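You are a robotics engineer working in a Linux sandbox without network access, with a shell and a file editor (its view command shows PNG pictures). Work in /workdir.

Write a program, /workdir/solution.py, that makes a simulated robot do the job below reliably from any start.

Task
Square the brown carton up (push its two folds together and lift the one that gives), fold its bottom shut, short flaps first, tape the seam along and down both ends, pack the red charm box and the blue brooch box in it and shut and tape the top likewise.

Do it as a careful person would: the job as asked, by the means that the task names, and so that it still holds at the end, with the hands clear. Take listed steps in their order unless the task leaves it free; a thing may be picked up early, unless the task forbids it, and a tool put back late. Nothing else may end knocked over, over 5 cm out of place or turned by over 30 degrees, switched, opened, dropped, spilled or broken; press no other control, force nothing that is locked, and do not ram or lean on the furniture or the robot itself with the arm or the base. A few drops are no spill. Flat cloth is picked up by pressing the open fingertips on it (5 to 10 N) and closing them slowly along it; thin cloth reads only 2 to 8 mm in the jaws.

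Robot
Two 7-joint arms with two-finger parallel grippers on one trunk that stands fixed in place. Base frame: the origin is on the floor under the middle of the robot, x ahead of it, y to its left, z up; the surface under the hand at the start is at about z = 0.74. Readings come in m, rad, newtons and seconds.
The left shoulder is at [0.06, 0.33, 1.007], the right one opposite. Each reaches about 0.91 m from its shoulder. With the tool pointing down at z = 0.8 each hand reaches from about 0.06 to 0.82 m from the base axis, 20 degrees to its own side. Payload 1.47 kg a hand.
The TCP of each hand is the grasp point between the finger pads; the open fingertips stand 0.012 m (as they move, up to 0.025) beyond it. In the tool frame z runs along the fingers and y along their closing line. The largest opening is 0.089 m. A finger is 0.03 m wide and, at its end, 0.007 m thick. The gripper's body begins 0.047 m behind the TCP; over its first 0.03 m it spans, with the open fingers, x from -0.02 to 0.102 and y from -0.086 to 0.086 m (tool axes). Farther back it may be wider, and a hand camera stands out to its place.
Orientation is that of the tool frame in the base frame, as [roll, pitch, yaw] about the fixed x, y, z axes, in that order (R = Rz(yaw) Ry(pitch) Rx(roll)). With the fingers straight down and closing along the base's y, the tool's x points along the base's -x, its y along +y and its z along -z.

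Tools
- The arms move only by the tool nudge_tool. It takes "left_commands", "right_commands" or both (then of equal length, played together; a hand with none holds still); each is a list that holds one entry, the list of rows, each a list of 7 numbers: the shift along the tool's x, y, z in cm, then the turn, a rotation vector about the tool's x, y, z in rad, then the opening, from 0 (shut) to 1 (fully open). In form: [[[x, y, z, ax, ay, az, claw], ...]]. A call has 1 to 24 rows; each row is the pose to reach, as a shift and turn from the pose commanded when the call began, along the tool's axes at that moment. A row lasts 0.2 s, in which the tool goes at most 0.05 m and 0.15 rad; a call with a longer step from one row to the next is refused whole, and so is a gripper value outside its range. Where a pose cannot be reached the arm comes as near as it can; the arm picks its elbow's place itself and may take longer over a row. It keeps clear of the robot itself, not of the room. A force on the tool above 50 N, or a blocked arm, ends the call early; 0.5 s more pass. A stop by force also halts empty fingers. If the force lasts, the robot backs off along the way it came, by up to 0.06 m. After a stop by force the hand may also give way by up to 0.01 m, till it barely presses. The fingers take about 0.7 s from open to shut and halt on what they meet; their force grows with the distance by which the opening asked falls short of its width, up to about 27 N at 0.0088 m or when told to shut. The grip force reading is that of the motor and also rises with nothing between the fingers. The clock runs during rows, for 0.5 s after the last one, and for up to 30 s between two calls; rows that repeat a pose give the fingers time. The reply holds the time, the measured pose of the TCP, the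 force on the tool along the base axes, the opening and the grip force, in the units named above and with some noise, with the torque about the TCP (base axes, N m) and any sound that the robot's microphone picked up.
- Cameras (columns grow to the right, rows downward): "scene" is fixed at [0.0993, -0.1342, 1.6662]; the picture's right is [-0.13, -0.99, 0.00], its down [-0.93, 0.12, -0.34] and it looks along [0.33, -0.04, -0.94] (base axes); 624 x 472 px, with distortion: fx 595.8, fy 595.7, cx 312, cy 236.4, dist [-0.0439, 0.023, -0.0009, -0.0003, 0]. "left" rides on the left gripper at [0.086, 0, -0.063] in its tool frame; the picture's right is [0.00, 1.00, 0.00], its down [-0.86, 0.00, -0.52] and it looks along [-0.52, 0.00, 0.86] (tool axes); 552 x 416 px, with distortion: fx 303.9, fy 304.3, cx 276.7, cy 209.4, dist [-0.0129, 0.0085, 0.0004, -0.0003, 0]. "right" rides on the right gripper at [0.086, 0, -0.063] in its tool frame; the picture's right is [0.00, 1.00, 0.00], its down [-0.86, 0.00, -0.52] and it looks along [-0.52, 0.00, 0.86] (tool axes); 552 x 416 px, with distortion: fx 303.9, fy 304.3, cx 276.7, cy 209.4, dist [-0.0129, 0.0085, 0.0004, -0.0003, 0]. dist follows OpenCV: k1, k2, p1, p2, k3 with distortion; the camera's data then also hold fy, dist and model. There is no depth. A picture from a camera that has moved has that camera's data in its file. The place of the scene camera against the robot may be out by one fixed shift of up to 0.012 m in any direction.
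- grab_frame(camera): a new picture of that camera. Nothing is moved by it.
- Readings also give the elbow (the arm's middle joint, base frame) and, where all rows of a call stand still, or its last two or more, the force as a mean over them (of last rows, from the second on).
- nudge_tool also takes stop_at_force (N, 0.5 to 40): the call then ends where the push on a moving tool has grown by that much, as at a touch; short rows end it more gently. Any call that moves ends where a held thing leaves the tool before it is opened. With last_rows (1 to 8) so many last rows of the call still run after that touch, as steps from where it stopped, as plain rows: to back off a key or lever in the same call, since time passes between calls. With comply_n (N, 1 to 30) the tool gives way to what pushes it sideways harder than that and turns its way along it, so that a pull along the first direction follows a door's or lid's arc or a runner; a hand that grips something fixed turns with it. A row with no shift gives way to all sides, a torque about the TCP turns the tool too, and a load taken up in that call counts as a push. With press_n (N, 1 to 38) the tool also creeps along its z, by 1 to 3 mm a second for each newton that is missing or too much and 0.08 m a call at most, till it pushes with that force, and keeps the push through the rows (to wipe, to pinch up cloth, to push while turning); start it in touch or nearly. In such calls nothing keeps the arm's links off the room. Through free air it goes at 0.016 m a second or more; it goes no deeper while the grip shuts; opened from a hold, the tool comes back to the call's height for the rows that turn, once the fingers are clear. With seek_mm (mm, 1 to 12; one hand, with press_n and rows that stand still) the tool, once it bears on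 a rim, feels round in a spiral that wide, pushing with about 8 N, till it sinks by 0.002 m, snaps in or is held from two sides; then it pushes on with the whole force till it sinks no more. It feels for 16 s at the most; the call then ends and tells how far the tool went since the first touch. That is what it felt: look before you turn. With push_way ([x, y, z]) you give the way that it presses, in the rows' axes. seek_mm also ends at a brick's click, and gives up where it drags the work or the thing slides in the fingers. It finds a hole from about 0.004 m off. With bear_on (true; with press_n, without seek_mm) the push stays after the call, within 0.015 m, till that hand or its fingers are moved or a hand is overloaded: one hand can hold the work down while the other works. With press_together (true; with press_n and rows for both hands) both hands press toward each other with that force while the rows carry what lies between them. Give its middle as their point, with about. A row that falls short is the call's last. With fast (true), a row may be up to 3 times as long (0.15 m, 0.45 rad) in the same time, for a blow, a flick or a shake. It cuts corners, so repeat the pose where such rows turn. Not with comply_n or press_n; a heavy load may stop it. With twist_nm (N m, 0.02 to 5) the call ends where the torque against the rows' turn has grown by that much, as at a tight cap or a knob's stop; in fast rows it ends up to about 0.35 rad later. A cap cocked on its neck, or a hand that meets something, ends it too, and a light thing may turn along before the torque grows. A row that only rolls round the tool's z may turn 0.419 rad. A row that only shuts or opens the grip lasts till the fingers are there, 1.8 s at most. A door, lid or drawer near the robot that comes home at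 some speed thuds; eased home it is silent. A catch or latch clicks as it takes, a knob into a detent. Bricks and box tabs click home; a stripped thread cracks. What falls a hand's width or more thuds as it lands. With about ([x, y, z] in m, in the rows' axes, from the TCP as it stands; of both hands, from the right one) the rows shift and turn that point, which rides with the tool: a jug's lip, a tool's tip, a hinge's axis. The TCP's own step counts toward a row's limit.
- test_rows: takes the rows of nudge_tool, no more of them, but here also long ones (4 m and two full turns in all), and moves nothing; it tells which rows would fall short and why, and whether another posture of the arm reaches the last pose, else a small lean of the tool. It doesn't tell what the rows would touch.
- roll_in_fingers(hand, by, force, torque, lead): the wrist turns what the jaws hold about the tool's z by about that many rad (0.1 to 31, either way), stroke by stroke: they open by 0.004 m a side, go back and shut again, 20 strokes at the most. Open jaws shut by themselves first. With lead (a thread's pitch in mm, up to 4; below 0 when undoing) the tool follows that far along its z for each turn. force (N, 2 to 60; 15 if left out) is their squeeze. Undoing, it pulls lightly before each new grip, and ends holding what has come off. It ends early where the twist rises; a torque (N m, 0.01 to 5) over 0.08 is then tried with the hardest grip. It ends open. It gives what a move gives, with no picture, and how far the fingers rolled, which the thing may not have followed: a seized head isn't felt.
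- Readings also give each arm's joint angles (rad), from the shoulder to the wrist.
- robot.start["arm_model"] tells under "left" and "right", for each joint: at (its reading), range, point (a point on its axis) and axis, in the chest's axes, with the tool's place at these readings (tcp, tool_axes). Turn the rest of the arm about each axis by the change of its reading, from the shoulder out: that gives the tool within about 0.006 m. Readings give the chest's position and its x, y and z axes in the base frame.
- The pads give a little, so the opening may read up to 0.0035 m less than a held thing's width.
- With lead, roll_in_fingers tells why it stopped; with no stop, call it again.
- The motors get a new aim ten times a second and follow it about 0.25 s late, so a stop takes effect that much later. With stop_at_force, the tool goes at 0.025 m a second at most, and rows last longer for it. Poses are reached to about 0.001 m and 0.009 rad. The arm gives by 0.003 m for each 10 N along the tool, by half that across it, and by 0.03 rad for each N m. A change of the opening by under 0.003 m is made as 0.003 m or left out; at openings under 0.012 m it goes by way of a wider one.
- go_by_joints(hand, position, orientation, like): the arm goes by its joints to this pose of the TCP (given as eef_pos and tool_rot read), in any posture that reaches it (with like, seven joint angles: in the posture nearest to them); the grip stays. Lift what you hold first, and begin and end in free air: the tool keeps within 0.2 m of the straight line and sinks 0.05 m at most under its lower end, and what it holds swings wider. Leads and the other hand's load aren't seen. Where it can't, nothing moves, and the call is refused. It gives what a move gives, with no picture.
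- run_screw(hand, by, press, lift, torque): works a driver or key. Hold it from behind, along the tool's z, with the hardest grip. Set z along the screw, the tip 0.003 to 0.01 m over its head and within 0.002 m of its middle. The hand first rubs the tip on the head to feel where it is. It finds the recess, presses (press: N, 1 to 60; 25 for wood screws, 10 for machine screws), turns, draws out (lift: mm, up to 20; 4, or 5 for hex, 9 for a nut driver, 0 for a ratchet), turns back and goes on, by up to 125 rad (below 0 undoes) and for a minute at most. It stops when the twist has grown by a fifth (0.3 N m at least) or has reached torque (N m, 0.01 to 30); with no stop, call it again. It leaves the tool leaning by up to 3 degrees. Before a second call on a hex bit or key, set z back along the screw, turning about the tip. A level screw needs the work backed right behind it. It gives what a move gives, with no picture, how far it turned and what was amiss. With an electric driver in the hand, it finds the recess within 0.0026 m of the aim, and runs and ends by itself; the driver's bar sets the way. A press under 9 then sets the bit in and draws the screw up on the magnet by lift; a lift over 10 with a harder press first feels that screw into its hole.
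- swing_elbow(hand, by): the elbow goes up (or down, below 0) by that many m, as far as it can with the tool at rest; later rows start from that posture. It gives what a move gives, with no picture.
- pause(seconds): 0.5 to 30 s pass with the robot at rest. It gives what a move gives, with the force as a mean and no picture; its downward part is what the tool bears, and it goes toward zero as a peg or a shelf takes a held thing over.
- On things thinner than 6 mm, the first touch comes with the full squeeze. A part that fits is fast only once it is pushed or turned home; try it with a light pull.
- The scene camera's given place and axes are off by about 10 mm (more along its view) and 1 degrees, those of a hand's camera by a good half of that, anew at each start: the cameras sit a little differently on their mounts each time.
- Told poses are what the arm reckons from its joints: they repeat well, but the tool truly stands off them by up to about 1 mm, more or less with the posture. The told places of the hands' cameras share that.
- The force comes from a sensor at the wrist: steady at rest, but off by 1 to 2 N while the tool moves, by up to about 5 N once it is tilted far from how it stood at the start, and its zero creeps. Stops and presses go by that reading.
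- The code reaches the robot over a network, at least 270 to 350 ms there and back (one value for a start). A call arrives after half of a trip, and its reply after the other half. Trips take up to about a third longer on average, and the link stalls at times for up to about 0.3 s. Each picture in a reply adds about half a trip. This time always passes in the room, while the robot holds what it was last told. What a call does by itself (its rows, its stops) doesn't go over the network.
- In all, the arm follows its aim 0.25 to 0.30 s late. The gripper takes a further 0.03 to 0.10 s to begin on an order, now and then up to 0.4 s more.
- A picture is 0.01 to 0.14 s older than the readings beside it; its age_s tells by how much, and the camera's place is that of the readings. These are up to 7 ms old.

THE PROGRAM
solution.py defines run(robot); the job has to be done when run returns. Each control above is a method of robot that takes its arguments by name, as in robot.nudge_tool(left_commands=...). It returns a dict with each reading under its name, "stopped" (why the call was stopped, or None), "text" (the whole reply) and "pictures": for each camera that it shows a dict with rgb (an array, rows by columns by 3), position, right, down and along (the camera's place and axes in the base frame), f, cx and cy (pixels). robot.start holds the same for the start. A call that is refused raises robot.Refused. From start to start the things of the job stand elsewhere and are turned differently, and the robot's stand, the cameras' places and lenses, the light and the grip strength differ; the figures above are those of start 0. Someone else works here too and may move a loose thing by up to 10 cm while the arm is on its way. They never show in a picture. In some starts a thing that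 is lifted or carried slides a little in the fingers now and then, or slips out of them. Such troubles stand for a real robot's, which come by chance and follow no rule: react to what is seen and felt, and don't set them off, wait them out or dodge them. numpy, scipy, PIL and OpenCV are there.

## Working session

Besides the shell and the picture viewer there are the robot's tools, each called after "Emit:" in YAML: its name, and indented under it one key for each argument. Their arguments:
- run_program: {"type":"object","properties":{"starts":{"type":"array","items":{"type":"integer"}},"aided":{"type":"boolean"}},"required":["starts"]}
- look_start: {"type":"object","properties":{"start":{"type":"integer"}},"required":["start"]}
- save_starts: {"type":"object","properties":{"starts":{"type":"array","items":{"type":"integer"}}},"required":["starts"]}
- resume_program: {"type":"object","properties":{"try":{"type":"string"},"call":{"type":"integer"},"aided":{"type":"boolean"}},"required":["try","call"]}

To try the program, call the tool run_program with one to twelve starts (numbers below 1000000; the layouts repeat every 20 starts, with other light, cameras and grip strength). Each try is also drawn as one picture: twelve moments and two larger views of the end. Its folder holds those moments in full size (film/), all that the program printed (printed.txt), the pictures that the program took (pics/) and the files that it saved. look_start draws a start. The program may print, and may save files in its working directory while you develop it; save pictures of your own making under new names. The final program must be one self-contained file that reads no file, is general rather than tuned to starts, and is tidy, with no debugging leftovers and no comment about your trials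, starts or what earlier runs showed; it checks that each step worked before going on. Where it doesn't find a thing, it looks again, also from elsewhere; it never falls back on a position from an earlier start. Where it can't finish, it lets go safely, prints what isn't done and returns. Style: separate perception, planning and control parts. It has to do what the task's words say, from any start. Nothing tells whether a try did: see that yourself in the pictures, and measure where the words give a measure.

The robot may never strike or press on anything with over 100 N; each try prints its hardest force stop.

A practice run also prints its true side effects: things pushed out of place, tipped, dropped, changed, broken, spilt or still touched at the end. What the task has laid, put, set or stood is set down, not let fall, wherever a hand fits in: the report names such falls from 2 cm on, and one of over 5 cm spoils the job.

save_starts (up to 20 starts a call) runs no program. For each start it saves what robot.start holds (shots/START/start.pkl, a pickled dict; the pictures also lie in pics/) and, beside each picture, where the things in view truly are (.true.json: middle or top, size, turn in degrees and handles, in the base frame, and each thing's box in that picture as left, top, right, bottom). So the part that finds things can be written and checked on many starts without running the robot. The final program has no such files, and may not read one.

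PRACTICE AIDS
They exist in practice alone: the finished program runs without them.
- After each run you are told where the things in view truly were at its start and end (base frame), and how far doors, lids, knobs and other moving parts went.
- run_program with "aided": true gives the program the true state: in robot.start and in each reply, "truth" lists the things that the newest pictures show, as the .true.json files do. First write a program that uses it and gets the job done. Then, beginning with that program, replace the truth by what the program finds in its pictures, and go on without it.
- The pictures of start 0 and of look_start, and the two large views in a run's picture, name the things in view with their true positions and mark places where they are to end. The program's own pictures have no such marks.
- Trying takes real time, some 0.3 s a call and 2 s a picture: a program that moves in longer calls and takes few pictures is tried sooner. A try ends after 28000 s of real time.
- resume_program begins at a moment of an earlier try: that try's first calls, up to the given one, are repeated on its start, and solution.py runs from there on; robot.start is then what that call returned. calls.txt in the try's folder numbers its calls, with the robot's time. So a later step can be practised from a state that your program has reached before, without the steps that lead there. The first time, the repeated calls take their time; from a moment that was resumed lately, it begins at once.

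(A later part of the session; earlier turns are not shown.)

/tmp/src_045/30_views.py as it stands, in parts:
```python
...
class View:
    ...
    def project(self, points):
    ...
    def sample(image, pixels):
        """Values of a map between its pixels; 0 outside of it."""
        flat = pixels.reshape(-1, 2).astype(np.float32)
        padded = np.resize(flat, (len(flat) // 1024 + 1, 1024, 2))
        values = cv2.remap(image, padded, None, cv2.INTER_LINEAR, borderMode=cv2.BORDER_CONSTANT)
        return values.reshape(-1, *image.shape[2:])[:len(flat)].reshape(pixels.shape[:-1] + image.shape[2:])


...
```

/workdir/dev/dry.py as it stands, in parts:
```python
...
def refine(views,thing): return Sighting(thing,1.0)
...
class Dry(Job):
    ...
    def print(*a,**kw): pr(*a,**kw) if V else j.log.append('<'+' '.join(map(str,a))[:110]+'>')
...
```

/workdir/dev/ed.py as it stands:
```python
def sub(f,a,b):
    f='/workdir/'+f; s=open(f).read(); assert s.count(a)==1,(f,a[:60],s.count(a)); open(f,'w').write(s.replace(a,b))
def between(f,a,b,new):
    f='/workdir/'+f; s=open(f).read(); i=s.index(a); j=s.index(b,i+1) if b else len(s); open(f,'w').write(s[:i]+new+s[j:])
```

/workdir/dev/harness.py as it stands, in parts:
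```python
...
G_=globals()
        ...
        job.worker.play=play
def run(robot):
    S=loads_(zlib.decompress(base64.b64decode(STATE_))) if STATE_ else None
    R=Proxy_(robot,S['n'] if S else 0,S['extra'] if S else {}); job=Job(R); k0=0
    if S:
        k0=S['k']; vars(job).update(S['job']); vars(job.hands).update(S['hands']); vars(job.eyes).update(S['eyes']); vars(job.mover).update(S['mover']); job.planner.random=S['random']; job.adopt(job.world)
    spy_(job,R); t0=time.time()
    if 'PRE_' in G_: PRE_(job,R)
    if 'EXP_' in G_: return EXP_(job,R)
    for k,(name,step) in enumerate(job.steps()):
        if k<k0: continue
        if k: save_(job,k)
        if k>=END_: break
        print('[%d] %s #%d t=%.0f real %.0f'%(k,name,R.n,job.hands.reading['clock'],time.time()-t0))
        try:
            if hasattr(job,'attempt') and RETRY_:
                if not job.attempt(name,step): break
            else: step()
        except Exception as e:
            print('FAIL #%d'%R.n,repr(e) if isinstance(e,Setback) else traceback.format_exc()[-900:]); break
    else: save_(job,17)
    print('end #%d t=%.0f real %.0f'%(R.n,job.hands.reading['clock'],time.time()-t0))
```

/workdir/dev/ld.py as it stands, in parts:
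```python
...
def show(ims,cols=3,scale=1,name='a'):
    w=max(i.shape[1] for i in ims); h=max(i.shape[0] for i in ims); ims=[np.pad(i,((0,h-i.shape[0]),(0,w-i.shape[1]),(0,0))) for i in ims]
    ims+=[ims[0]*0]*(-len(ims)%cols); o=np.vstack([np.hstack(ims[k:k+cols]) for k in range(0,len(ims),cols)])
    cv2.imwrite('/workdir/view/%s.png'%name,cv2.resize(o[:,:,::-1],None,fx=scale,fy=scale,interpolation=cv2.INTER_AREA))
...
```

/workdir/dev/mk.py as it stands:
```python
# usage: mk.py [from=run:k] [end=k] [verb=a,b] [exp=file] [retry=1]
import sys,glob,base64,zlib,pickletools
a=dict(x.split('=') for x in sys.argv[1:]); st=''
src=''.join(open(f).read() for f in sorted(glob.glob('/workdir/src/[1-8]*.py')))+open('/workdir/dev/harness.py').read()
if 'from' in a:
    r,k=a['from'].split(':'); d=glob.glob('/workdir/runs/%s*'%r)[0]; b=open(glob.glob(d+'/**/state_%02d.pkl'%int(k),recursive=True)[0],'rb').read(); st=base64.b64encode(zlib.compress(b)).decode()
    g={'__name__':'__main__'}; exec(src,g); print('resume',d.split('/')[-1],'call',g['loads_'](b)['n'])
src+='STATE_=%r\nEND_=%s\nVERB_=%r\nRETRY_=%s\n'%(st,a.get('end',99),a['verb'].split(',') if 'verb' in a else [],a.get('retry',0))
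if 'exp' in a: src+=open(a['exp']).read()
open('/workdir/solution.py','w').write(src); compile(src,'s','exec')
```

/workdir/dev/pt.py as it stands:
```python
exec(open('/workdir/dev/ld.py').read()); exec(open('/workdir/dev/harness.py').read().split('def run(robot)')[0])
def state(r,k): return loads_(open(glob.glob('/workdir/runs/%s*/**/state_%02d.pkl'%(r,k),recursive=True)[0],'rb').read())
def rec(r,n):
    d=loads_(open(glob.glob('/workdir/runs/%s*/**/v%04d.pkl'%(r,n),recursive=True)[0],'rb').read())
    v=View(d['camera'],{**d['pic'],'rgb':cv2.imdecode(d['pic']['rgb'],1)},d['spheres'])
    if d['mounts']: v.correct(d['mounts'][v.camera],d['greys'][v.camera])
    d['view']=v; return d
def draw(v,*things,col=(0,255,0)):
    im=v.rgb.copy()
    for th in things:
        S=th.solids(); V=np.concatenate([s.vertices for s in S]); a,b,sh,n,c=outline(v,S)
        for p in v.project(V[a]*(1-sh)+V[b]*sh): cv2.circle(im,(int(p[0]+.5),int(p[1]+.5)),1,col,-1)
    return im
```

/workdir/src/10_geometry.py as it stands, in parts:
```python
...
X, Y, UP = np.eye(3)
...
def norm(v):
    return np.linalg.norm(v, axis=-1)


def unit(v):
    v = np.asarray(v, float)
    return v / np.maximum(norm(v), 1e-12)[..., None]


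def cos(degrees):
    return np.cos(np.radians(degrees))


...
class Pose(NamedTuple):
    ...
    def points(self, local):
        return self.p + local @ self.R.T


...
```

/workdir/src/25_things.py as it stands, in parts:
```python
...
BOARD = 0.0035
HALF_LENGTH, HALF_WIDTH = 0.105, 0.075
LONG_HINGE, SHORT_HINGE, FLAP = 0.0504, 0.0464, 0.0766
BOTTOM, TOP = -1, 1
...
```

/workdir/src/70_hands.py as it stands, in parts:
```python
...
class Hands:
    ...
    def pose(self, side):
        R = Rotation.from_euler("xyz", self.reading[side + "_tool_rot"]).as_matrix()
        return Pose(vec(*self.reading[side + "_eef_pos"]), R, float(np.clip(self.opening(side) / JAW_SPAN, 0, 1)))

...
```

```bash
cd /workdir && export OMP_NUM_THREADS=1 OPENBLAS_NUM_THREADS=1 && (timeout 570 python3 dev/dry.py 1 5 6 7 9 10 > /tmp/o1 &  timeout 570 python3 dev/dry.py 11 13 14 15 16 18 > /tmp/o2; wait); cat /tmp/o1 /tmp/o2
python3 - <<'E'
exec(open('/workdir/dev/ed.py').read())
f='dev/harness.py'
sub(f,"def run(robot):\n","""def run(robot):
    import builtins
    def print_(*a):
        with open('log.txt','a') as f: builtins.print(*a,file=f)
        if str(a[0])[:4] in('Coul','Not ','FAIL','end '): builtins.print(' '.join(map(str,a))[:600 if a[0][:4]=='FAIL' else 130])
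    G_['print']=print_
""")
sub(f,"real %.0f'%(k,name,R.n,job.hands.reading['clock'],time.time()-t0))","real %.0f cpu %.0f'%(k,name,R.n,job.hands.reading['clock'],time.time()-t0,time.process_time()))")
E
python3 dev/mk.py retry=1 verb=pop,pin,overfold,turn,lift,hold,first,second,stick,onto,start,along,meet
```

```text
1 n423 62s drag squa tipp shor carr long gun_ TAPE 1.1 tipp tipp carr box_ pack box_ pack shor carr long gun_ TAPE 1.5
5 n417 65s drag squa tipp shor carr long gun_ TAPE 0.9 tipp tipp carr box_ pack box_ pack shor carr long gun_ TAPE 0.9
6 n391 92s squa tipp shor carr long gun_ 1.4 TAPE 1.2 tipp tipp carr box_ pack box_ pack shor carr long gun_ 1.4 TAPE 1.4
7 n388 55s drag squa tipp 1.2 shor carr long gun_ TAPE 1.0 tipp tipp carr box_ pack box_ pack shor carr long gun_ TAPE 1.1
9 n416 65s drag squa 1.3 tipp 1.7 shor carr long gun_ TAPE 0.8 tipp tipp carr box_ pack box_ pack shor carr long gun_ TAPE 0.6
10 n413 56s drag squa tipp shor carr long gun_ TAPE 1.0 tipp tipp carr box_ pack box_ pack shor carr long gun_ TAPE 1.7
11 n397 65s drag squa tipp shor carr long gun_ TAPE 1.0 tipp tipp carr box_ pack box_ pack shor carr long gun_ TAPE 1.5
13 n432 74s drag squa tipp 1.2 shor carr long gun_ 1.3 TAPE 1.5 tipp 1.4 tipp carr box_ pack box_ pack shor carr long gun_ 1.3 TAPE 0.6
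14 n377 51s squa tipp shor carr long gun_ 1.2 TAPE 0.9 tipp tipp carr box_ pack box_ pack shor carr long gun_ 1.2 TAPE 1.4
15 n410 66s drag squa tipp 1.4 shor carr long gun_ TAPE 0.9 tipp 1.0 tipp carr box_ pack box_ pack shor carr long gun_ TAPE 0.6
16 n409 54s drag squa tipp shor carr long gun_ TAPE 1.2 tipp tipp carr box_ pack box_ pack shor carr long gun_ TAPE 1.0
18 n399 57s drag squa tipp 1.8 shor carr long gun_ TAPE 0.8 tipp tipp carr box_ pack box_ pack shor carr long gun_ TAPE 1.7
```

Emit:
run_program:
  starts: [1,3,4,12]
  aided: true

```text
start 1: the program ran to its end; ended at 1201 s after 652 calls; force stops 0; side effects: none; picture: runs/047_start1/film.png
truly, at the start (base frame, m): brown carton middle [0.572, -0.11, 0.742], turned -91.0 degrees; red charm box middle [0.637, 0.117, 0.755], turned 106.0 degrees; brown carton inside top [0.528, -0.11, 0.818], turned -91.0 degrees; blue brooch box middle [0.495, 0.1, 0.757], turned -98.0 degrees; brown carton back bottom flap middle [0.48, -0.258, 0.751], turned to 0.0 degrees (shut 90.0, open 0.0); brown carton back wall middle [0.569, -0.26, 0.751], turned to 178.0 degrees (shut 90.0, open 0.0); brown carton right bottom flap middle [0.483, -0.289, 0.744], turned to -0.0 degrees (shut 90.0, open 0.0); brown carton right wall middle [0.568, -0.291, 0.744], turned to 2.0 degrees (shut 90.0, open 0.0); brown carton front bottom flap middle [0.483, -0.109, 0.742], turned to 0.0 degrees (shut 90.0, open 0.0); brown carton left bottom flap middle [0.488, -0.079, 0.748], turned to 0.0 degrees (shut 90.0, open 0.0); brown carton left wall middle [0.573, -0.08, 0.748], turned to 2.0 degrees (shut 90.0, open 0.0); brown carton back top flap middle [0.658, -0.262, 0.751], turned to 0.0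 degrees (shut 90.0, open 0.0); brown carton right top flap middle [0.653, -0.292, 0.744], turned to -0.0 degrees (shut 90.0, open 0.0); brown carton front top flap middle [0.661, -0.112, 0.742], turned to 0.0 degrees (shut 90.0, open 0.0); brown carton left top flap middle [0.658, -0.082, 0.748], turned to 0.0 degrees (shut 90.0, open 0.0); red tape gun middle [0.656, -0.5, 0.769], turned 12.0 degrees
truly, at the end (base frame, m): brown carton middle [0.592, -0.116, 0.792], turned 157.0 degrees; brown carton right top flap middle [0.557, -0.017, 0.839], turned to 90.0 degrees (shut 90.0, open 0.0); brown carton right wall middle [0.521, -0.003, 0.792], turned to 88.3 degrees (shut 90.0, open 0.0); brown carton back top flap middle [0.633, -0.008, 0.843], turned to 90.3 degrees (shut 90.0, open 0.0); brown carton front top flap middle [0.606, -0.081, 0.843], turned to 90.2 degrees (shut 90.0, open 0.0)
truly, parts that move: brown carton back bottom flap turns from 90 (shut) to 0 (open) degrees: 0 at the start, -0.2 to 90.7 on the way, 90 at the end; brown carton back wall turns from 90 (shut) to 0 (open) degrees: 178 at the start, 49.1 to 178 on the way, 91.7 at the end; brown carton right bottom flap turns from 90 (shut) to 0 (open) degrees: -0 at the start, -0 to 122.4 on the way, 89.7 at the end; brown carton right wall turns from 90 (shut) to 0 (open) degrees: 2 at the start, 2 to 130.9 on the way, 88.3 at the end; brown carton front bottom flap turns from 90 (shut) to 0 (open) degrees: 0 at the start, -2.3 to 90.3 on the way, 90 at the end; brown carton left bottom flap turns from 90 (shut) to 0 (open) degrees: 0 at the start, 0 to 136.1 on the way, 89.7 at the end; brown carton left wall turns from 90 (shut) to 0 (open) degrees: 2 at the start, 2 to 130.9 on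 the way, 88.3 at the end; brown carton back top flap turns from 90 (shut) to 0 (open) degrees: 0 at the start, -1.5 to 90.3 on the way, 90.3 at the end
Could not tape the top yet: the left arm did not get through: it found no way there; nothing moved
end #652 t=1200 real 1687

start 3: the program ran to its end; ended at 1236 s after 657 calls; force stops 0; side effects: none; picture: runs/047_start3/film.png
truly, at the start (base frame, m): brown carton middle [0.545, -0.128, 0.742], turned -96.0 degrees; red charm box middle [0.623, 0.004, 0.755], turned -94.0 degrees; brown carton inside top [0.501, -0.124, 0.818], turned -96.0 degrees; blue brooch box middle [0.608, 0.129, 0.757], turned 67.0 degrees; brown carton back bottom flap middle [0.442, -0.269, 0.751], turned to 0.0 degrees (shut 90.0, open 0.0); brown carton back wall middle [0.53, -0.277, 0.751], turned to 178.0 degrees (shut 90.0, open 0.0); brown carton back top flap middle [0.619, -0.286, 0.751], turned to 0.0 degrees (shut 90.0, open 0.0); brown carton front bottom flap middle [0.457, -0.119, 0.742], turned to 0.0 degrees (shut 90.0, open 0.0); brown carton left bottom flap middle [0.463, -0.09, 0.748], turned to 0.0 degrees (shut 90.0, open 0.0); red tape gun middle [0.543, -0.492, 0.769], turned -1.0 degrees; brown carton left wall middle [0.548, -0.098, 0.748], turned to 2.0 degrees (shut 90.0, open 0.0); brown carton front top flap middle [0.633, -0.137, 0.742], turned to 0.0 degrees (shut 90.0, open 0.0); brown carton left top flap middle [0.632, -0.106, 0.748], turned to 0.0 degrees (shut 90.0, open 0.0)
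truly, at the end (base frame, m): brown carton middle [0.587, -0.13, 0.792], turned 155.0 degrees; brown carton right top flap middle [0.557, -0.03, 0.839], turned to 90.0 degrees (shut 90.0, open 0.0); brown carton right wall middle [0.522, -0.014, 0.792], turned to 88.9 degrees (shut 90.0, open 0.0); brown carton back top flap middle [0.634, -0.024, 0.843], turned to 90.3 degrees (shut 90.0, open 0.0)
truly, parts that move: brown carton back bottom flap turns from 90 (shut) to 0 (open) degrees: 0 at the start, -2.3 to 90.7 on the way, 90 at the end; brown carton back wall turns from 90 (shut) to 0 (open) degrees: 178 at the start, 51.8 to 178 on the way, 91.1 at the end; brown carton back top flap turns from 90 (shut) to 0 (open) degrees: 0 at the start, -1.1 to 91 on the way, 90.3 at the end; brown carton front bottom flap turns from 90 (shut) to 0 (open) degrees: 0 at the start, -0.1 to 90.3 on the way, 90 at the end; brown carton left bottom flap turns from 90 (shut) to 0 (open) degrees: 0 at the start, 0 to 128.6 on the way, 89.7 at the end; brown carton left wall turns from 90 (shut) to 0 (open) degrees: 2 at the start, 2 to 128.2 on the way, 88.9 at the end; brown carton front top flap turns from 90 (shut) to 0 (open) degrees: 0 at the start, -2.3 to 90.3 on the way, 90.2 at the end; brown carton left top flap turns from 90 (shut) to 0 (open) degrees: 0 at the start, 0 to 127.8 on the way, 90 at the end
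Could not tape the bottom yet: the left arm did not get through: it found no way there; nothing moved
Could not pack the blue box yet: an arm fell short of its aim
end #657 t=1234 real 1718

start 4: the program ran to its end; ended at 1119 s after 604 calls; force stops 0; side effects: none; picture: runs/047_start4/film.png
truly, at the start (base frame, m): brown carton middle [0.495, -0.067, 0.742], turned 13.0 degrees; red charm box middle [0.659, 0.211, 0.755], turned -99.0 degrees; brown carton inside top [0.505, -0.111, 0.818], turned 13.0 degrees; blue brooch box middle [0.507, 0.159, 0.757], turned -141.0 degrees; brown carton left bottom flap middle [0.485, -0.157, 0.748], turned to 0.0 degrees (shut 90.0, open 0.0); brown carton front bottom flap middle [0.515, -0.154, 0.742], turned to 0.0 degrees (shut 90.0, open 0.0); brown carton left wall middle [0.466, -0.074, 0.748], turned to 2.0 degrees (shut 90.0, open 0.0); red tape gun middle [0.591, -0.352, 0.769], turned 9.0 degrees; brown carton back bottom flap middle [0.661, -0.12, 0.751], turned to 0.0 degrees (shut 90.0, open 0.0); brown carton left top flap middle [0.447, 0.009, 0.748], turned to 0.0 degrees (shut 90.0, open 0.0); brown carton front top flap middle [0.475, 0.019, 0.742], turned to 0.0 degrees (shut 90.0, open 0.0); brown carton back wall middle [0.641, -0.033, 0.751], turned to 178.0 degrees (shut 90.0, open 0.0); brown carton back top flap middle [0.621, 0.053, 0.751], turned to 0.0 degrees (shut 90.0, open 0.0); carton leaflet middle [0.861, -0.051, 0.873], turned -84.0 degrees
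truly, at the end (base frame, m): brown carton middle [0.553, 0.175, 0.792], turned -6.0 degrees; brown carton left top flap middle [0.479, 0.107, 0.839], turned to 90.0 degrees (shut 90.0, open 0.0); brown carton front top flap middle [0.549, 0.137, 0.843], turned to 90.3 degrees (shut 90.0, open 0.0); brown carton left wall middle [0.441, 0.109, 0.792], turned to 88.3 degrees (shut 90.0, open 0.0); brown carton back top flap middle [0.545, 0.06, 0.843], turned to 90.2 degrees (shut 90.0, open 0.0); brown carton right top flap middle [0.615, 0.09, 0.839], turned to 90.0 degrees (shut 90.0, open 0.0)
truly, parts that move: brown carton left bottom flap turns from 90 (shut) to 0 (open) degrees: 0 at the start, 0 to 129.4 on the way, 89.7 at the end; brown carton front bottom flap turns from 90 (shut) to 0 (open) degrees: 0 at the start, -0.5 to 90.7 on the way, 90 at the end; brown carton left wall turns from 90 (shut) to 0 (open) degrees: 2 at the start, 2 to 91.5 on the way, 88.3 at the end; brown carton back bottom flap turns from 90 (shut) to 0 (open) degrees: 0 at the start, -2.3 to 90.3 on the way, 90 at the end; brown carton left top flap turns from 90 (shut) to 0 (open) degrees: 0 at the start, 0 to 128.7 on the way, 90 at the end; brown carton front top flap turns from 90 (shut) to 0 (open) degrees: 0 at the start, -0.1 to 90.4 on the way, 90.3 at the end; brown carton back wall turns from 90 (shut) to 0 (open) degrees: 178 at the start, 88.5 to 178 on the way, 91.7 at the end; brown carton back top flap turns from 90 (shut) to 0 (open) degrees: 0 at the start, -2.3 to 90.8 on the way, 90.2 at the end
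end #604 t=1117 real 1615

start 12: the program ran to its end; ended at 1184 s after 622 calls; force stops 0; side effects: none; picture: runs/047_start12/film.png
truly, at the start (base frame, m): brown carton middle [0.522, -0.129, 0.742], turned -114.0 degrees; red charm box middle [0.547, 0.11, 0.755], turned 18.0 degrees; brown carton inside top [0.481, -0.111, 0.818], turned -114.0 degrees; blue brooch box middle [0.37, 0.041, 0.757], turned 8.0 degrees; brown carton back wall middle [0.462, -0.266, 0.751], turned to 178.0 degrees (shut 90.0, open 0.0); brown carton back bottom flap middle [0.381, -0.231, 0.751], turned to 0.0 degrees (shut 90.0, open 0.0); brown carton back top flap middle [0.544, -0.302, 0.751], turned to 0.0 degrees (shut 90.0, open 0.0); red tape gun middle [0.454, -0.466, 0.769], turned -1.0 degrees; brown carton left bottom flap middle [0.456, -0.068, 0.748], turned to 0.0 degrees (shut 90.0, open 0.0); brown carton front bottom flap middle [0.441, -0.094, 0.742], turned to 0.0 degrees (shut 90.0, open 0.0); brown carton front top flap middle [0.604, -0.165, 0.742], turned to 0.0 degrees (shut 90.0, open 0.0); brown carton left wall middle [0.534, -0.102, 0.748], turned to 2.0 degrees (shut 90.0, open 0.0); brown carton left top flap middle [0.612, -0.136, 0.748], turned to 0.0 degrees (shut 90.0, open 0.0); carton leaflet middle [0.76, -0.229, 0.873], turned -97.0 degrees
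truly, at the end (base frame, m): brown carton middle [0.334, -0.117, 0.792], turned 56.0 degrees; brown carton right top flap middle [0.44, -0.102, 0.839], turned to 90.0 degrees (shut 90.0, open 0.0); red tape gun middle [0.452, -0.467, 0.769], turned 1.0 degrees; brown carton front top flap middle [0.366, -0.138, 0.843], turned to 90.3 degrees (shut 90.0, open 0.0); brown carton left top flap middle [0.36, -0.213, 0.839], turned to 90.0 degrees (shut 90.0, open 0.0)
truly, parts that move: brown carton back wall turns from 90 (shut) to 0 (open) degrees: 178 at the start, 52.6 to 178 on the way, 92.6 at the end; brown carton back bottom flap turns from 90 (shut) to 0 (open) degrees: 0 at the start, -2.3 to 90.3 on the way, 90 at the end; brown carton back top flap turns from 90 (shut) to 0 (open) degrees: 0 at the start, -1.7 to 90.3 on the way, 90.2 at the end; brown carton left bottom flap turns from 90 (shut) to 0 (open) degrees: 0 at the start, 0 to 127.3 on the way, 89.8 at the end; brown carton front bottom flap turns from 90 (shut) to 0 (open) degrees: 0 at the start, -0.4 to 90.7 on the way, 90 at the end; brown carton front top flap turns from 90 (shut) to 0 (open) degrees: 0 at the start, -2.2 to 90.7 on the way, 90.3 at the end; brown carton left wall turns from 90 (shut) to 0 (open) degrees: 2 at the start, 2 to 127.4 on the way, 87.4 at the end; brown carton left top flap turns from 90 (shut) to 0 (open) degrees: 0 at the start, 0 to 127.3 on the way, 90 at the end
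end #622 t=1182 real 1673
```

```bash
cd /workdir; grep -h -E -B3 -A6 "Could not" runs/047_start{1,3}/log.txt | cut -c1-250; grep -h "held " runs/047_start*/log.txt | cut -c1-120 | head -50
```

```text
     #563 start r F[ 1.7 -1.7  3.3] e[ 0. -1.  4.] o22.0 sk88 B90,90,90,90 T90,90,90,90 @590,-116
   #565 REFUSED go_by_joints it found no way there; nothing moved left [ 0.312  0.339  0.326  1.707 -0.063  0.864 -0.199] [ 0.371  0.144  0.24   1.861 -0.064  0.938  0.4  ] other [-0.124  0.298  0.476  1.667  0.548  0.735  1.915]
   #566 REFUSED go_by_joints it found no way there; nothing moved left [ 0.312  0.339  0.326  1.707 -0.063  0.864 -0.199] [ 0.332  0.274  0.297  1.758 -0.063  0.889  0.001] other [-0.124  0.298  0.476  1.667  0.548  0.735  1.915]
Could not tape the top yet: the left arm did not get through: it found no way there; nothing moved
   #573 go_by_joints  heard: snap
   #576 see 617,-44,157 sk87 90,90,90,90 s0.95 err 0,-0,2/-0.2 | sk88 B90,90,90,90 T90,90,90,90 @590,-116
   #584 held tape gun s0.55 d [ 3.  4. -5.] [0.3 0.4 1. ] err 3,1,-1/-24.6
     #593 stick r F[ 4.6 -2.5 -4.5] e[ 2. -2.  1.] o22.0 sk88 B90,90,90,90 T90,90,90,90 @590,-116
     #596 onto r F[ 1.6 -1.3  0. ] e[-0. -0.  2.] o22.0 sk88 B90,90,90,90 T90,90,90,90 @590,-116
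     #598 start r F[ 1.9 -1.6  3.4] e[ 0. -1.  4.] o22.0 sk88 B90,90,90,90 T90,90,90,90 @590,-116
--
     #263 start r F[0.1 0.8 3.8] e[ 0. -0.  4.] o21.9 sk87 B90,90,90,90 @521,-320
   #265 REFUSED go_by_joints it found no way there; nothing moved left [ 1.037  0.834  0.012  0.677 -0.19   1.452  0.792] [ 1.038  0.461 -0.024  1.144  0.053  1.507  1.133] other [-0.161  0.164  0.01   1.503  0.73   1.67   1.208]
   #266 REFUSED go_by_joints it found no way there; nothing moved left [ 1.037  0.834  0.012  0.677 -0.19   1.452  0.792] [ 1.037  0.71  -0.     0.833 -0.109  1.47   0.906] other [-0.161  0.164  0.01   1.503  0.73   1.67   1.208]
Could not tape the bottom yet: the left arm did not get through: it found no way there; nothing moved
   #272 go_by_joints  heard: snap
   #275 see 510,-244,9 sk89 90,90,90,91 s0.88 err 0,0,1/-0.6 | sk89 B90,90,90,90 @521,-320
   #283 held tape gun s0.63 d [ 3.  4. -7.] [0.3 0.9 1. ] err 1,3,-1/-5.5
     #293 stick r F[ 3.6  0.7 -4.7] e[ 2. -0.  1.] o21.9 sk89 B90,90,90,90 @521,-321
     #296 onto r F[0.3 0.4 2. ] e[ 0. -0.  4.] o21.9 sk89 B90,90,90,90 T0,0,1,-1 @521,-322
     #297 start r F[0.4 0.6 2.9] e[ 0. -1.  4.] o21.9 sk89 B90,90,90,90 T0,0,1,-1 @521,-322
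--
   #464 at carton cost 0.71 {'l': (-1, 1)} err 6,-1,2/-0.4 
   #465 held blue box s0.69 d [-13.   1.   2.] [-0.  -6.9  0.1] err -8,-2,2/-1.7
   #468 nudge_tool stopped in row 9 (left hand): the force on the tool changed by as much
Could not pack the blue box yet: an arm fell short of its aim
   #478 see 506,-153,155 sk89 3,3,-1,5 s0.82 err 2,-0,2/-0.7 | sk89 B90,90,90,90 T1,0,0,-1 @473,-223
   #478 see blue box s0.00 err 137,242,-7/-32.1
[12] fold the top's short flaps #478 t=890 real 1322 cpu 57
   #492 at carton cost 0.48 {'l': (1,), 'r': (-1,)} err 1,-2,2/-0.2 
   #509 see 506,-154,155 sk88 70,70,-1,5 s0.91 err 1,-1,2/-0.9 | sk89 B90,90,90,90 T66,66,0,-1 @475,-224
[13] fold the top's long flaps #509 t=950 real 1389 cpu 58
   #103 nudge_tool stopped in row 12 (right hand): the held thing left the tool; the comm
   #131 nudge_tool stopped in row 1 (right hand): the held thing left the tool; the comma
   #240 held tape gun s0.49 d [2. 3. 5.] [ 0.  -2.5  0.7] err 1,2,-1/0.7
   #252 held tape gun s0.53 d [ 4.  4. -7.] [0.2 0.7 0.8] err 2,1,-1/-23.3
   #307 held tape gun s0.53 d [ 3.  3. -6.] [-0.   0.7  0.7] err 1,2,-2/0.7
   #419 held red box s1.00 d [-0. -0. -1.] [-0.   0.3 -0.1] err -0,-1,-1/0.0
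   #426 held red box s1.00 d [ 0. -0.  0.] [-0.   2.3  0. ] err 0,-1,0/1.0
   #446 held blue box s0.77 d [ -6.  -0. -12.] [-0.   4.9 -0. ] err -10,1,-12/-0.8
   #453 held blue box s0.76 d [-5.  1. -8.] [ 0.1 -1.2  0.3] err -3,-8,-8/0.3
   #535 held tape gun s0.49 d [2. 3. 6.] [ 0.1 -3.   0.6] err 1,2,-2/0.7
   #547 held tape gun s0.55 d [ 3.  3. -5.] [0.2 0.4 0.7] err 3,1,-1/-24.7
   #584 held tape gun s0.55 d [ 3.  4. -5.] [0.3 0.4 1. ] err 3,1,-1/-24.6
   #639 held tape gun s0.51 d [ 2.  2. -4.] [ 0.  -0.1  0.4] err 1,2,-1/0.6
   #100 nudge_tool stopped in row 11 (right hand): the held thing left the tool; the comm
   #246 held tape gun s0.56 d [1. 2. 5.] [ 0.1 -2.5  0.4] err 3,2,-2/0.3
   #261 held tape gun s0.70 d [ 1.  2. -6.] [0.2 1.2 0.4] err 0,2,-3/-17.4
   #316 held tape gun s0.53 d [ 3.  2. -3.] [-0.1 -0.4  0.4] err 3,2,-2/0.4
   #417 held red box s1.00 d [-2.  0. -1.] [0.  2.5 0.1] err 0,1,-0/0.1
   #426 held red box s1.00 d [-2. -1. -2.] [-0.1  1.3 -0.2] err 0,-1,-2/-0.3
   #445 held blue box s0.75 d [-4.  1. -7.] [ 0.1 -0.7  0.4] err 0,-7,-7/-0.7
   #452 held blue box s0.74 d [-2. -1. -3.] [-0.  -1.5  0.2] err -5,-3,-3/-0.9
   #545 held tape gun s0.58 d [0. 1. 5.] [ 0.1 -2.5  0.3] err 3,1,-1/0.4
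   #558 held tape gun s0.65 d [ 1.  2. -5.] [0.  0.8 0.5] err -0,2,-3/-18.8
   #610 held tape gun s0.54 d [ 2.  2. -2.] [-0.1 -0.6  0.5] err 3,1,-2/0.6
   #102 nudge_tool stopped in row 12 (right hand): the held thing left the tool; the comm
   #131 nudge_tool stopped in row 1 (right hand): the held thing left the tool; the comma
   #132 nudge_tool stopped in row 1 (right hand): the held thing left the tool; the comma
   #239 held tape gun s0.45 d [2. 2. 1.] [ 0.1 -1.6  0.6] err 2,1,-3/0.8
   #248 held tape gun s0.61 d [ 3.  4. -5.] [0.2 0.2 0.9] err 2,3,-0/-2.5
   #283 held tape gun s0.63 d [ 3.  4. -7.] [0.3 0.9 1. ] err 1,3,-1/-5.5
   #332 held tape gun s0.49 d [ 4.  4. -5.] [-0.  -0.1  1. ] err 2,1,-3/1.1
   #422 held red box s0.93 d [-4. -0.  2.] [-0.   2.2 -0.1] err -3,-1,2/0.2
   #429 held red box s0.85 d [-3. -1.  5.] [-0.1  6.  -0.2] err -2,-2,5/-1.4
   #449 held blue box s0.46 d [-8. -1. -3.] [-0.1 -0.8 -0.2] err -2,-1,-3/-0.6
   #465 held blue box s0.69 d [-13.   1.   2.] [-0.  -6.9  0.1] err -8,-2,2/-1.7
   #574 held tape gun s0.45 d [3. 3. 1.] [ 0.  -1.7  0.6] err 1,1,-3/0.8
   #584 held tape gun s0.56 d [ 4.  4. -4.] [ 0.2 -0.4  0.9] err 4,1,-1/-8.5
   #645 held tape gun s0.42 d [ 5.  4. -8.] [-0.   0.7  0.9] err 2,1,-3/1.2
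   #122 nudge_tool stopped in row 1 (right hand): the held thing left the tool; the comma
   #123 nudge_tool stopped in row 1 (right hand): the held thing left the tool; the comma
   #155 nudge_tool stopped in row 1 (right hand): the held thing left the tool; the comma
   #156 nudge_tool stopped in row 1 (right hand): the held thing left the tool; the comma
   #267 held tape gun s0.46 d [-0. -2.  8.] [ 0.3 -2.9 -0.5] err -0,-1,2/0.1
   #277 held tape gun s0.51 d [-0. -2. -7.] [ 0.2  2.4 -0.4] err -2,-1,1/-9.6
   #329 held tape gun s0.49 d [ -2.  -2. -22.] [-0.   5.9 -0.4] err -2,-1,3/0.2
   #422 held red box s1.00 d [-0. -1.  3.] [-0.1  3.1 -0.3] err -1,-1,3/0.4
   #430 held red box s0.97 d [ 1. -0.  4.] [-0.   2.8 -0.1] err 1,-1,4/0.5
   #447 held blue box s0.71 d [-7. -0. -9.] [-0.   2.8 -0. ] err 6,-7,-9/-0.3
   #454 held blue box s0.66 d [-4. -0. -3.] [ 0.  -4.5  0. ] err -3,-7,-2/1.0
   #532 held tape gun s0.45 d [ 1. -2.  9.] [ 0.3 -3.  -0.4] err -0,-1,1/-0.4
```

```bash
cd /workdir && head -32 runs/047_start4/log.txt | cut -c1-170; grep "^\[" runs/047_start4/log.txt | tail -14
```

```text
[0] find the things #0 t=0 real 0 cpu 1
[1] square the carton up #54 t=85 real 105 cpu 6
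   #64 at carton cost 1.26 {'l': (-1, (0.14, -0.095), 0, -90), 'r': (1, (0.14, -0.095), 0, 90)} err -1,-0,-0/0.1 -> 439,-120,-85 sk2 
   #86 see 443,-123,-83 sk2  s0.85 err -2,0,-0/-0.4 | sk2  @436,-49
   #105 see 443,-123,-83 sk2  s0.89 err -1,0,-0/-0.4 | sk2  @436,-49
   #116 at carton cost 0.93 {'l': (-1, 1), 'r': (1, 1)} err -1,-1,-0/-0.6 
     #119 pop l F[-1.8  9.1  6.6] e[1. 4. 1.] o0.0 r F[  2.8 -12.6   2.7] e[ 2. -7.  2.] o46.4 sk26  @437,-50
     #121 pin l F[-0.4  2.6 -0.2] e[0. 1. 0.] o0.0 r F[ 1.  -3.   9.2] e[ 1. -0.  5.] o46.0 sk91  @437,-49
   #122 nudge_tool stopped in row 1 (right hand): the held thing left the tool; the comma
   #123 nudge_tool stopped in row 1 (right hand): the held thing left the tool; the comma
   #138 see 440,-75,-84 sk73  s0.78 err -1,1,-0/0.3 | sk73  @438,-54
   #149 at carton cost 0.63 {'l': (-1, 1), 'r': (1, 1)} err -1,-0,-0/0.2 
     #152 pop l F[-0.1 -0.2  0. ] e[ 0.  0. -0.] o0.0 r F[ 2.9 -1.   0.1] e[-0. -0. -0.] o44.8 sk73  @438,-54
     #154 pin l F[-0.2  0.5  0.2] e[-0.  1.  0.] o0.0 r F[ 0.8 -2.   9.2] e[1. 0. 4.] o46.4 sk91  @438,-54
   #155 nudge_tool stopped in row 1 (right hand): the held thing left the tool; the comma
   #156 nudge_tool stopped in row 1 (right hand): the held thing left the tool; the comma
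   #171 see 440,-67,-84 sk79  s0.76 err -1,-0,-0/0.0 | sk80  @440,-53
[2] turn its bottom up #171 t=305 real 444 cpu 18
   #181 at carton cost 0.91 {'l': (-1, 45, -20), 'r': (1, 45, -20)} err -1,-1,-0/-0.2 -> 477,-12,-90 sk79 0,0,0,0
     #186 turn l F[0.5 8.8 0.5] e[ 1.  5. -0.] o53.6 r F[  2.6 -10.4  -1. ] e[ 1. -5. -1.] o53.2 sk88  @403,-8
   #197 see 477,-10,-90 sk88 1,-1,0,1 s0.94 err -0,1,1/0.1 | sk88  @401,-9
[3] fold the bottom's short flaps #197 t=350 real 502 cpu 21
   #205 at carton cost 0.30 {'l': (-1,), 'r': (1,)} err -1,-0,1/-0.6 
   #216 see 477,-12,-90 sk88 67,64,-0,0 s0.89 err -0,-0,1/-0.0 | sk87 B67,66,0,-1 @401,-9
[4] fold the bottom's long flaps #216 t=385 real 555 cpu 22
   #223 at carton cost 0.42 {'r': (1, -1)} err 0,-1,1/-0.4 -> 571,-65,158 sk88 67,64,-0,0
   #235 see 572,-66,158 sk87 67,64,0,-1 s0.93 err -1,0,1/-0.2 | sk87 B67,66,0,0 @605,3
   #243 at carton cost 0.53 {'l': (-1,), 'r': (1,)} err -1,-0,1/0.1 
     #245 hold l F[ 0.  -0.1 -0.1] e[-0. -0.  0.] o0.0 r F[0.1 0.  3.9] e[1. 0. 2.] o88.8 sk87 B104,104,0,-1 @604,4
     #246 first l F[1.6 0.7 6.1] e[2. 1. 5.] o0.0 r F[-0.5 -1.   3.6] e[ 1. -0.  1.] o88.8 sk87 B105,104,91,-1 @604,3
     #248 second l F[0.6 1.5 7.1] e[2. 1. 6.] o0.0 r F[ 1.  -3.   7.4] e[ 1. -1.  5.] o0.0 sk87 B90,90,90,90 @604,3
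   #257 see 571,-67,158 sk87 90,90,46,54 s0.92 err -0,-0,1/-0.0 | sk88 B89,89,52,45 @603,3
[3] fold the bottom's short flaps #197 t=350 real 502 cpu 21
[4] fold the bottom's long flaps #216 t=385 real 555 cpu 22
[5] take the tape gun #257 t=472 real 689 cpu 33
[6] tape the bottom #268 t=493 real 711 cpu 33
[7] put the tape gun back #324 t=595 real 904 cpu 34
[8] turn its top up #341 t=626 real 953 cpu 34
[9] set it ready for packing #396 t=726 real 1078 cpu 43
[10] pack the red box #413 t=761 real 1132 cpu 51
[11] pack the blue box #440 t=808 real 1194 cpu 52
[12] fold the top's short flaps #464 t=851 real 1250 cpu 52
[13] fold the top's long flaps #483 t=885 real 1303 cpu 53
[14] take the tape gun #522 t=970 real 1409 cpu 63
[15] tape the top #533 t=990 real 1423 cpu 63
[16] put the tape gun back #585 t=1085 real 1581 cpu 64
```

```bash
cd /workdir && export OMP_NUM_THREADS=1 OPENBLAS_NUM_THREADS=1 && cat > dev/unroll.py <<'E'
# python3 dev/unroll.py RUNDIR... : best-view unrolled picture of bottom and top tape
exec(open('/workdir/dev/pt.py').read())
s=np.arange(-0.195,0.195,0.001); y=np.arange(-0.06,0.06,0.001); L=HALF_LENGTH+BOARD; h=LONG_HINGE+BOARD
def unroll(v,c,end):
    P=np.stack(np.broadcast_arrays(np.clip(s,-L,L)[None]-y[:,None]*cos(c.skew),y[:,None],end*(h-np.maximum(np.abs(s)-L,0))[None]),-1)
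    N=np.where((np.abs(s)>L)[:,None],np.sign(s)[:,None]*X,end*UP)@c.pose.R.T; P=c.pose.points(P)
    face=(unit(v.pose.p-P)*N).sum(-1); px=v.project(P)
    return v.sample(v.rgb,px),norm(v.sample(v.tint,px)-v.grey),face*v.sample(v.clear,px)
ims=[]
for r in sys.argv[1:]:
    r=r.rstrip('/').split('/')[-1]; log=open('/workdir/runs/%s/log.txt'%r).read().split('\n')
    def step(k): return next((int(l.split('#')[1].split()[0]) for l in log if l.startswith('[%d]'%k)),None)
    sees=[int(l.split('#')[1].split()[0]) for l in log if ' see ' in l and ' sk' in l]; o=[]
    for end,a,b in ((BOTTOM,step(7),step(13) or 9999),(TOP,step(16),9999)):
        im=np.zeros((len(y),len(s),3),np.uint8); T=np.zeros(im.shape[:2]); best=[0.1]*3
        for n in [n for n in sees if a and a<=n<=b]:
            ds=[rec(r+'/',k) for k in (n-2,n-1,n) if os.path.exists('/workdir/runs/%s/v%04d.pkl'%(r,k))]
            c=refine([d['view'] for d in ds],ds[0]['world'].things['carton']).thing
            for d in ds:
                i,t,f=unroll(d['view'],c,end)
                for k,m in enumerate((s<-L,np.abs(s)<=L,s>L)):
                    if f[:,m].mean()>best[k]: best[k]=f[:,m].mean(); im[:,m]=i[:,m]; T[:,m]=t[:,m]
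        def centre(a,b):
            p=T[:,(s>a)&(s<b)].mean(1); k=p>(np.percentile(p,15)+np.percentile(p,85))/2; return '%.0f'%(y[k].mean()*1000) if k.any() else '-'
        def tail(w):
            p=(T[np.abs(y)<0.012].mean(0)-T[np.abs(y)>0.048].mean(0))[s*w>L][::w]; return '%d'%(np.flatnonzero(p>np.median(p[8:30])/2).max()+1) if p.max()>0.1 else '-'
        o.append('centre %s,%s tails %s,%s'%(centre(-0.09,-0.05),centre(0.05,0.09),tail(-1),tail(1)))
        im=np.pad(im,((0,4),(0,4),(0,0))); cv2.putText(im,r.split('start')[1]+('B','','T')[end+1],(92,16),0,0.5,(0,0,255),1); ims.append(im)
    print(r,' | '.join(o))
show(ims,4)
E
sed -i "s#'/workdir/runs/%s\*/\*\*/v%04d.pkl'%(r,n)#'/workdir/runs/%s/v%04d.pkl'%(r if r[-1]=='/' else r+'*',n)#; s#'/workdir/runs/%s\*/\*\*/state_%02d.pkl'%(r,k)#'/workdir/runs/%s/state_%02d.pkl'%(r if r[-1]=='/' else r+'*',k)#" dev/pt.py
sed -i "s#glob.glob('/workdir/runs/%s\*'%r)\[0\]#sorted(glob.glob('/workdir/runs/%s*'%r))[0]#" dev/mk.py
python3 dev/unroll.py runs/047_*
```

```text
047_start1 centre 2,2 tails 61,58 | centre 3,3 tails -,86
047_start12 centre 2,2 tails -,63 | centre 1,1 tails 65,86
047_start3 centre -2,-1 tails 87,62 | centre 1,1 tails -,86
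047_start4 centre 0,-1 tails -,59 | centre -1,-1 tails 53,-
```

View /workdir/view/a.png

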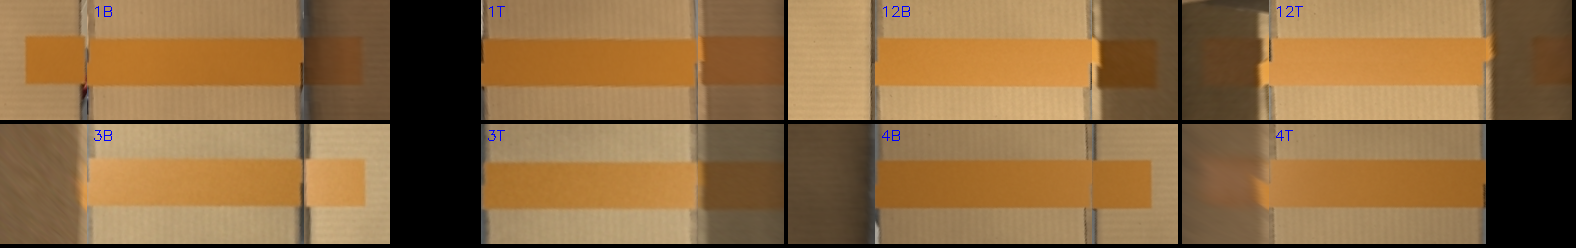

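```bash
cd /workdir && for s in 12 4 1 3; do echo == $s; sed -n '/^\[6\]/,/^\[7\]/p;/^\[15\]/,/^\[16\]/p' runs/047_start$s/log.txt | grep -E "stick|meet|snap|see|onto" | sed -E 's/o2[0-9]\.[0-9] sk[0-9]+ B90,90,90,90//; s/T90,90,90,90//; s/ +/ /g' | cut -c1-90; done
```

```text
== 12
 #271 stick r F[ 3.8 2.2 -3.1] e[1. 1. 0.] o22.0 sk87 B90,90,90,88 @361,-104
 #276 onto r F[2.4 1.1 0.8] e[1. 1. 2.] o22.0 sk87 B90,90,90,89 @361,-104
 #297 meet r F[-0.1 -3.6 -2.6] e[-1. -3. 1.] @363,-106
 #308 see 419,-160,-132 sk87 90,90,89,90 s0.94 err 3,-1,1/-0.3 | sk87 B90,90,90,90 @362,-1
 #568 stick r F[ 2.8 3.3 -3. ] e[0. 2. 2.] T90,90,90,88 @333,-118
 #571 onto r F[ 1.2 0.2 -3.3] e[-0. -0. 0.] T90,90,90,89 @333,-118
 #592 meet r F[-0.9 -5. -1.9] e[-1. -2. 1.] @334,-117
 #605 see 402,-157,56 sk87 90,90,90,89 s0.94 err 2,0,2/-0.3 | sk87 B90,90,90,90 @334,-117
== 4
 #287 stick r F[ 6. -2.7 -3.8] e[ 1. -1. 1.] @603,3
 #291 onto r F[ 5.2 -2.5 2.7] e[ 0. -1. 4.] @603,3
 #311 meet r F[ 0.2 -0.8 -3.3] e[-2. 1. 0.] @603,2
 #324 see 572,-69,159 sk88 90,90,89,89 s0.91 err -0,-1,1/-0.3 | sk88 B90,90,90,90 @602,3
 #550 stick r F[ 6.4 -1.5 -4. ] e[ 2. -1. 1.] @551,175
 #553 onto r F[ 4.5 -1.9 2.6] e[-0. -0. 3.] @551,175
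 #572 meet r F[ 0.1 -2.2 -2.5] e[-2. 2. -1.] @552,175
 #585 see 546,99,-6 sk88 90,90,89,90 s0.92 err -1,1,2/-0.2 | sk88 B90,90,90,90 @553,175
== 1
 #261 stick r F[ 2.6 -1.7 -3.9] e[ 1. -2. 1.] o22.0 sk88 B90,90,89,90 @532,-125
 #266 onto r F[ 1.1 -0.6 1.1] e[-0. 0. 3.] @532,-125
 #288 meet r F[-3.3 0.1 -3.4] e[-2. 0. 0.] @535,-126
 #302 see 561,-55,-18 sk88 90,90,90,91 s0.88 err 1,-1,1/-0.5 | sk88 B90,90,90,90 @534,-126
 #558 stick r F[ 4.2 -2.5 -4.3] e[ 2. -2. 2.] @590,-116
 #561 onto r F[ 2. -1.5 -0.5] e[-0. -1. 2.] @590,-116
 #573 go_by_joints heard: snap
 #576 see 617,-44,157 sk87 90,90,90,90 s0.95 err 0,-0,2/-0.2 | sk88 B90,90,90,90 @590,-116
 #593 stick r F[ 4.6 -2.5 -4.5] e[ 2. -2. 1.] @590,-116
 #596 onto r F[ 1.6 -1.3 0. ] e[-0. -0. 2.] @590,-116
 #620 meet r F[-2.6 -0.6 -3.4] e[-2. 2. -0.] @591,-116
 #634 see 619,-45,157 sk87 90,90,91,90 s0.95 err 1,-1,2/-0.0 | sk88 B90,90,90,90 @592,-116
== 3
 #259 stick r F[ 3.5 1. -4.4] e[ 2. -0. 2.] o21.9 sk87 B90,90,89,90 @521,-319
 #262 onto r F[0.2 0.5 3.6] e[ 0. -0. 4.] @521,-320
 #272 go_by_joints heard: snap
 #275 see 510,-244,9 sk89 90,90,90,91 s0.88 err 0,0,1/-0.6 | sk89 B90,90,90,90 @521,-320
 #293 stick r F[ 3.6 0.7 -4.7] e[ 2. -0. 1.] @521,-321
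 #296 onto r F[0.3 0.4 2. ] e[ 0. -0. 4.] T0,0,1,-1 @521,-322
 #315 meet r F[-4.4 -0.5 -3.5] e[ 0. -0. 1.] T0,0,1,-1 @521,-322
 #316 nudge_tool heard: snap
 #325 see 510,-244,10 sk89 90,90,90,90 s0.83 err 0,-0,1/-1.3 | sk89 B90,90,90,90 @522,-320
 #595 stick r F[ 3.1 -0.8 -3.8] e[ 2. -2. 1.] @585,-129
 #600 onto r F[0.8 0.2 2.1] e[-0. 0. 3.] @585,-129
 #623 meet r F[-3.6 1.8 -3.1] e[-1. 2. -1.] @587,-130
 #638 see 619,-61,154 sk88 90,90,90,90 s0.93 err 1,-1,2/-0.6 | sk89 B90,90,90,90 @587,-130
```

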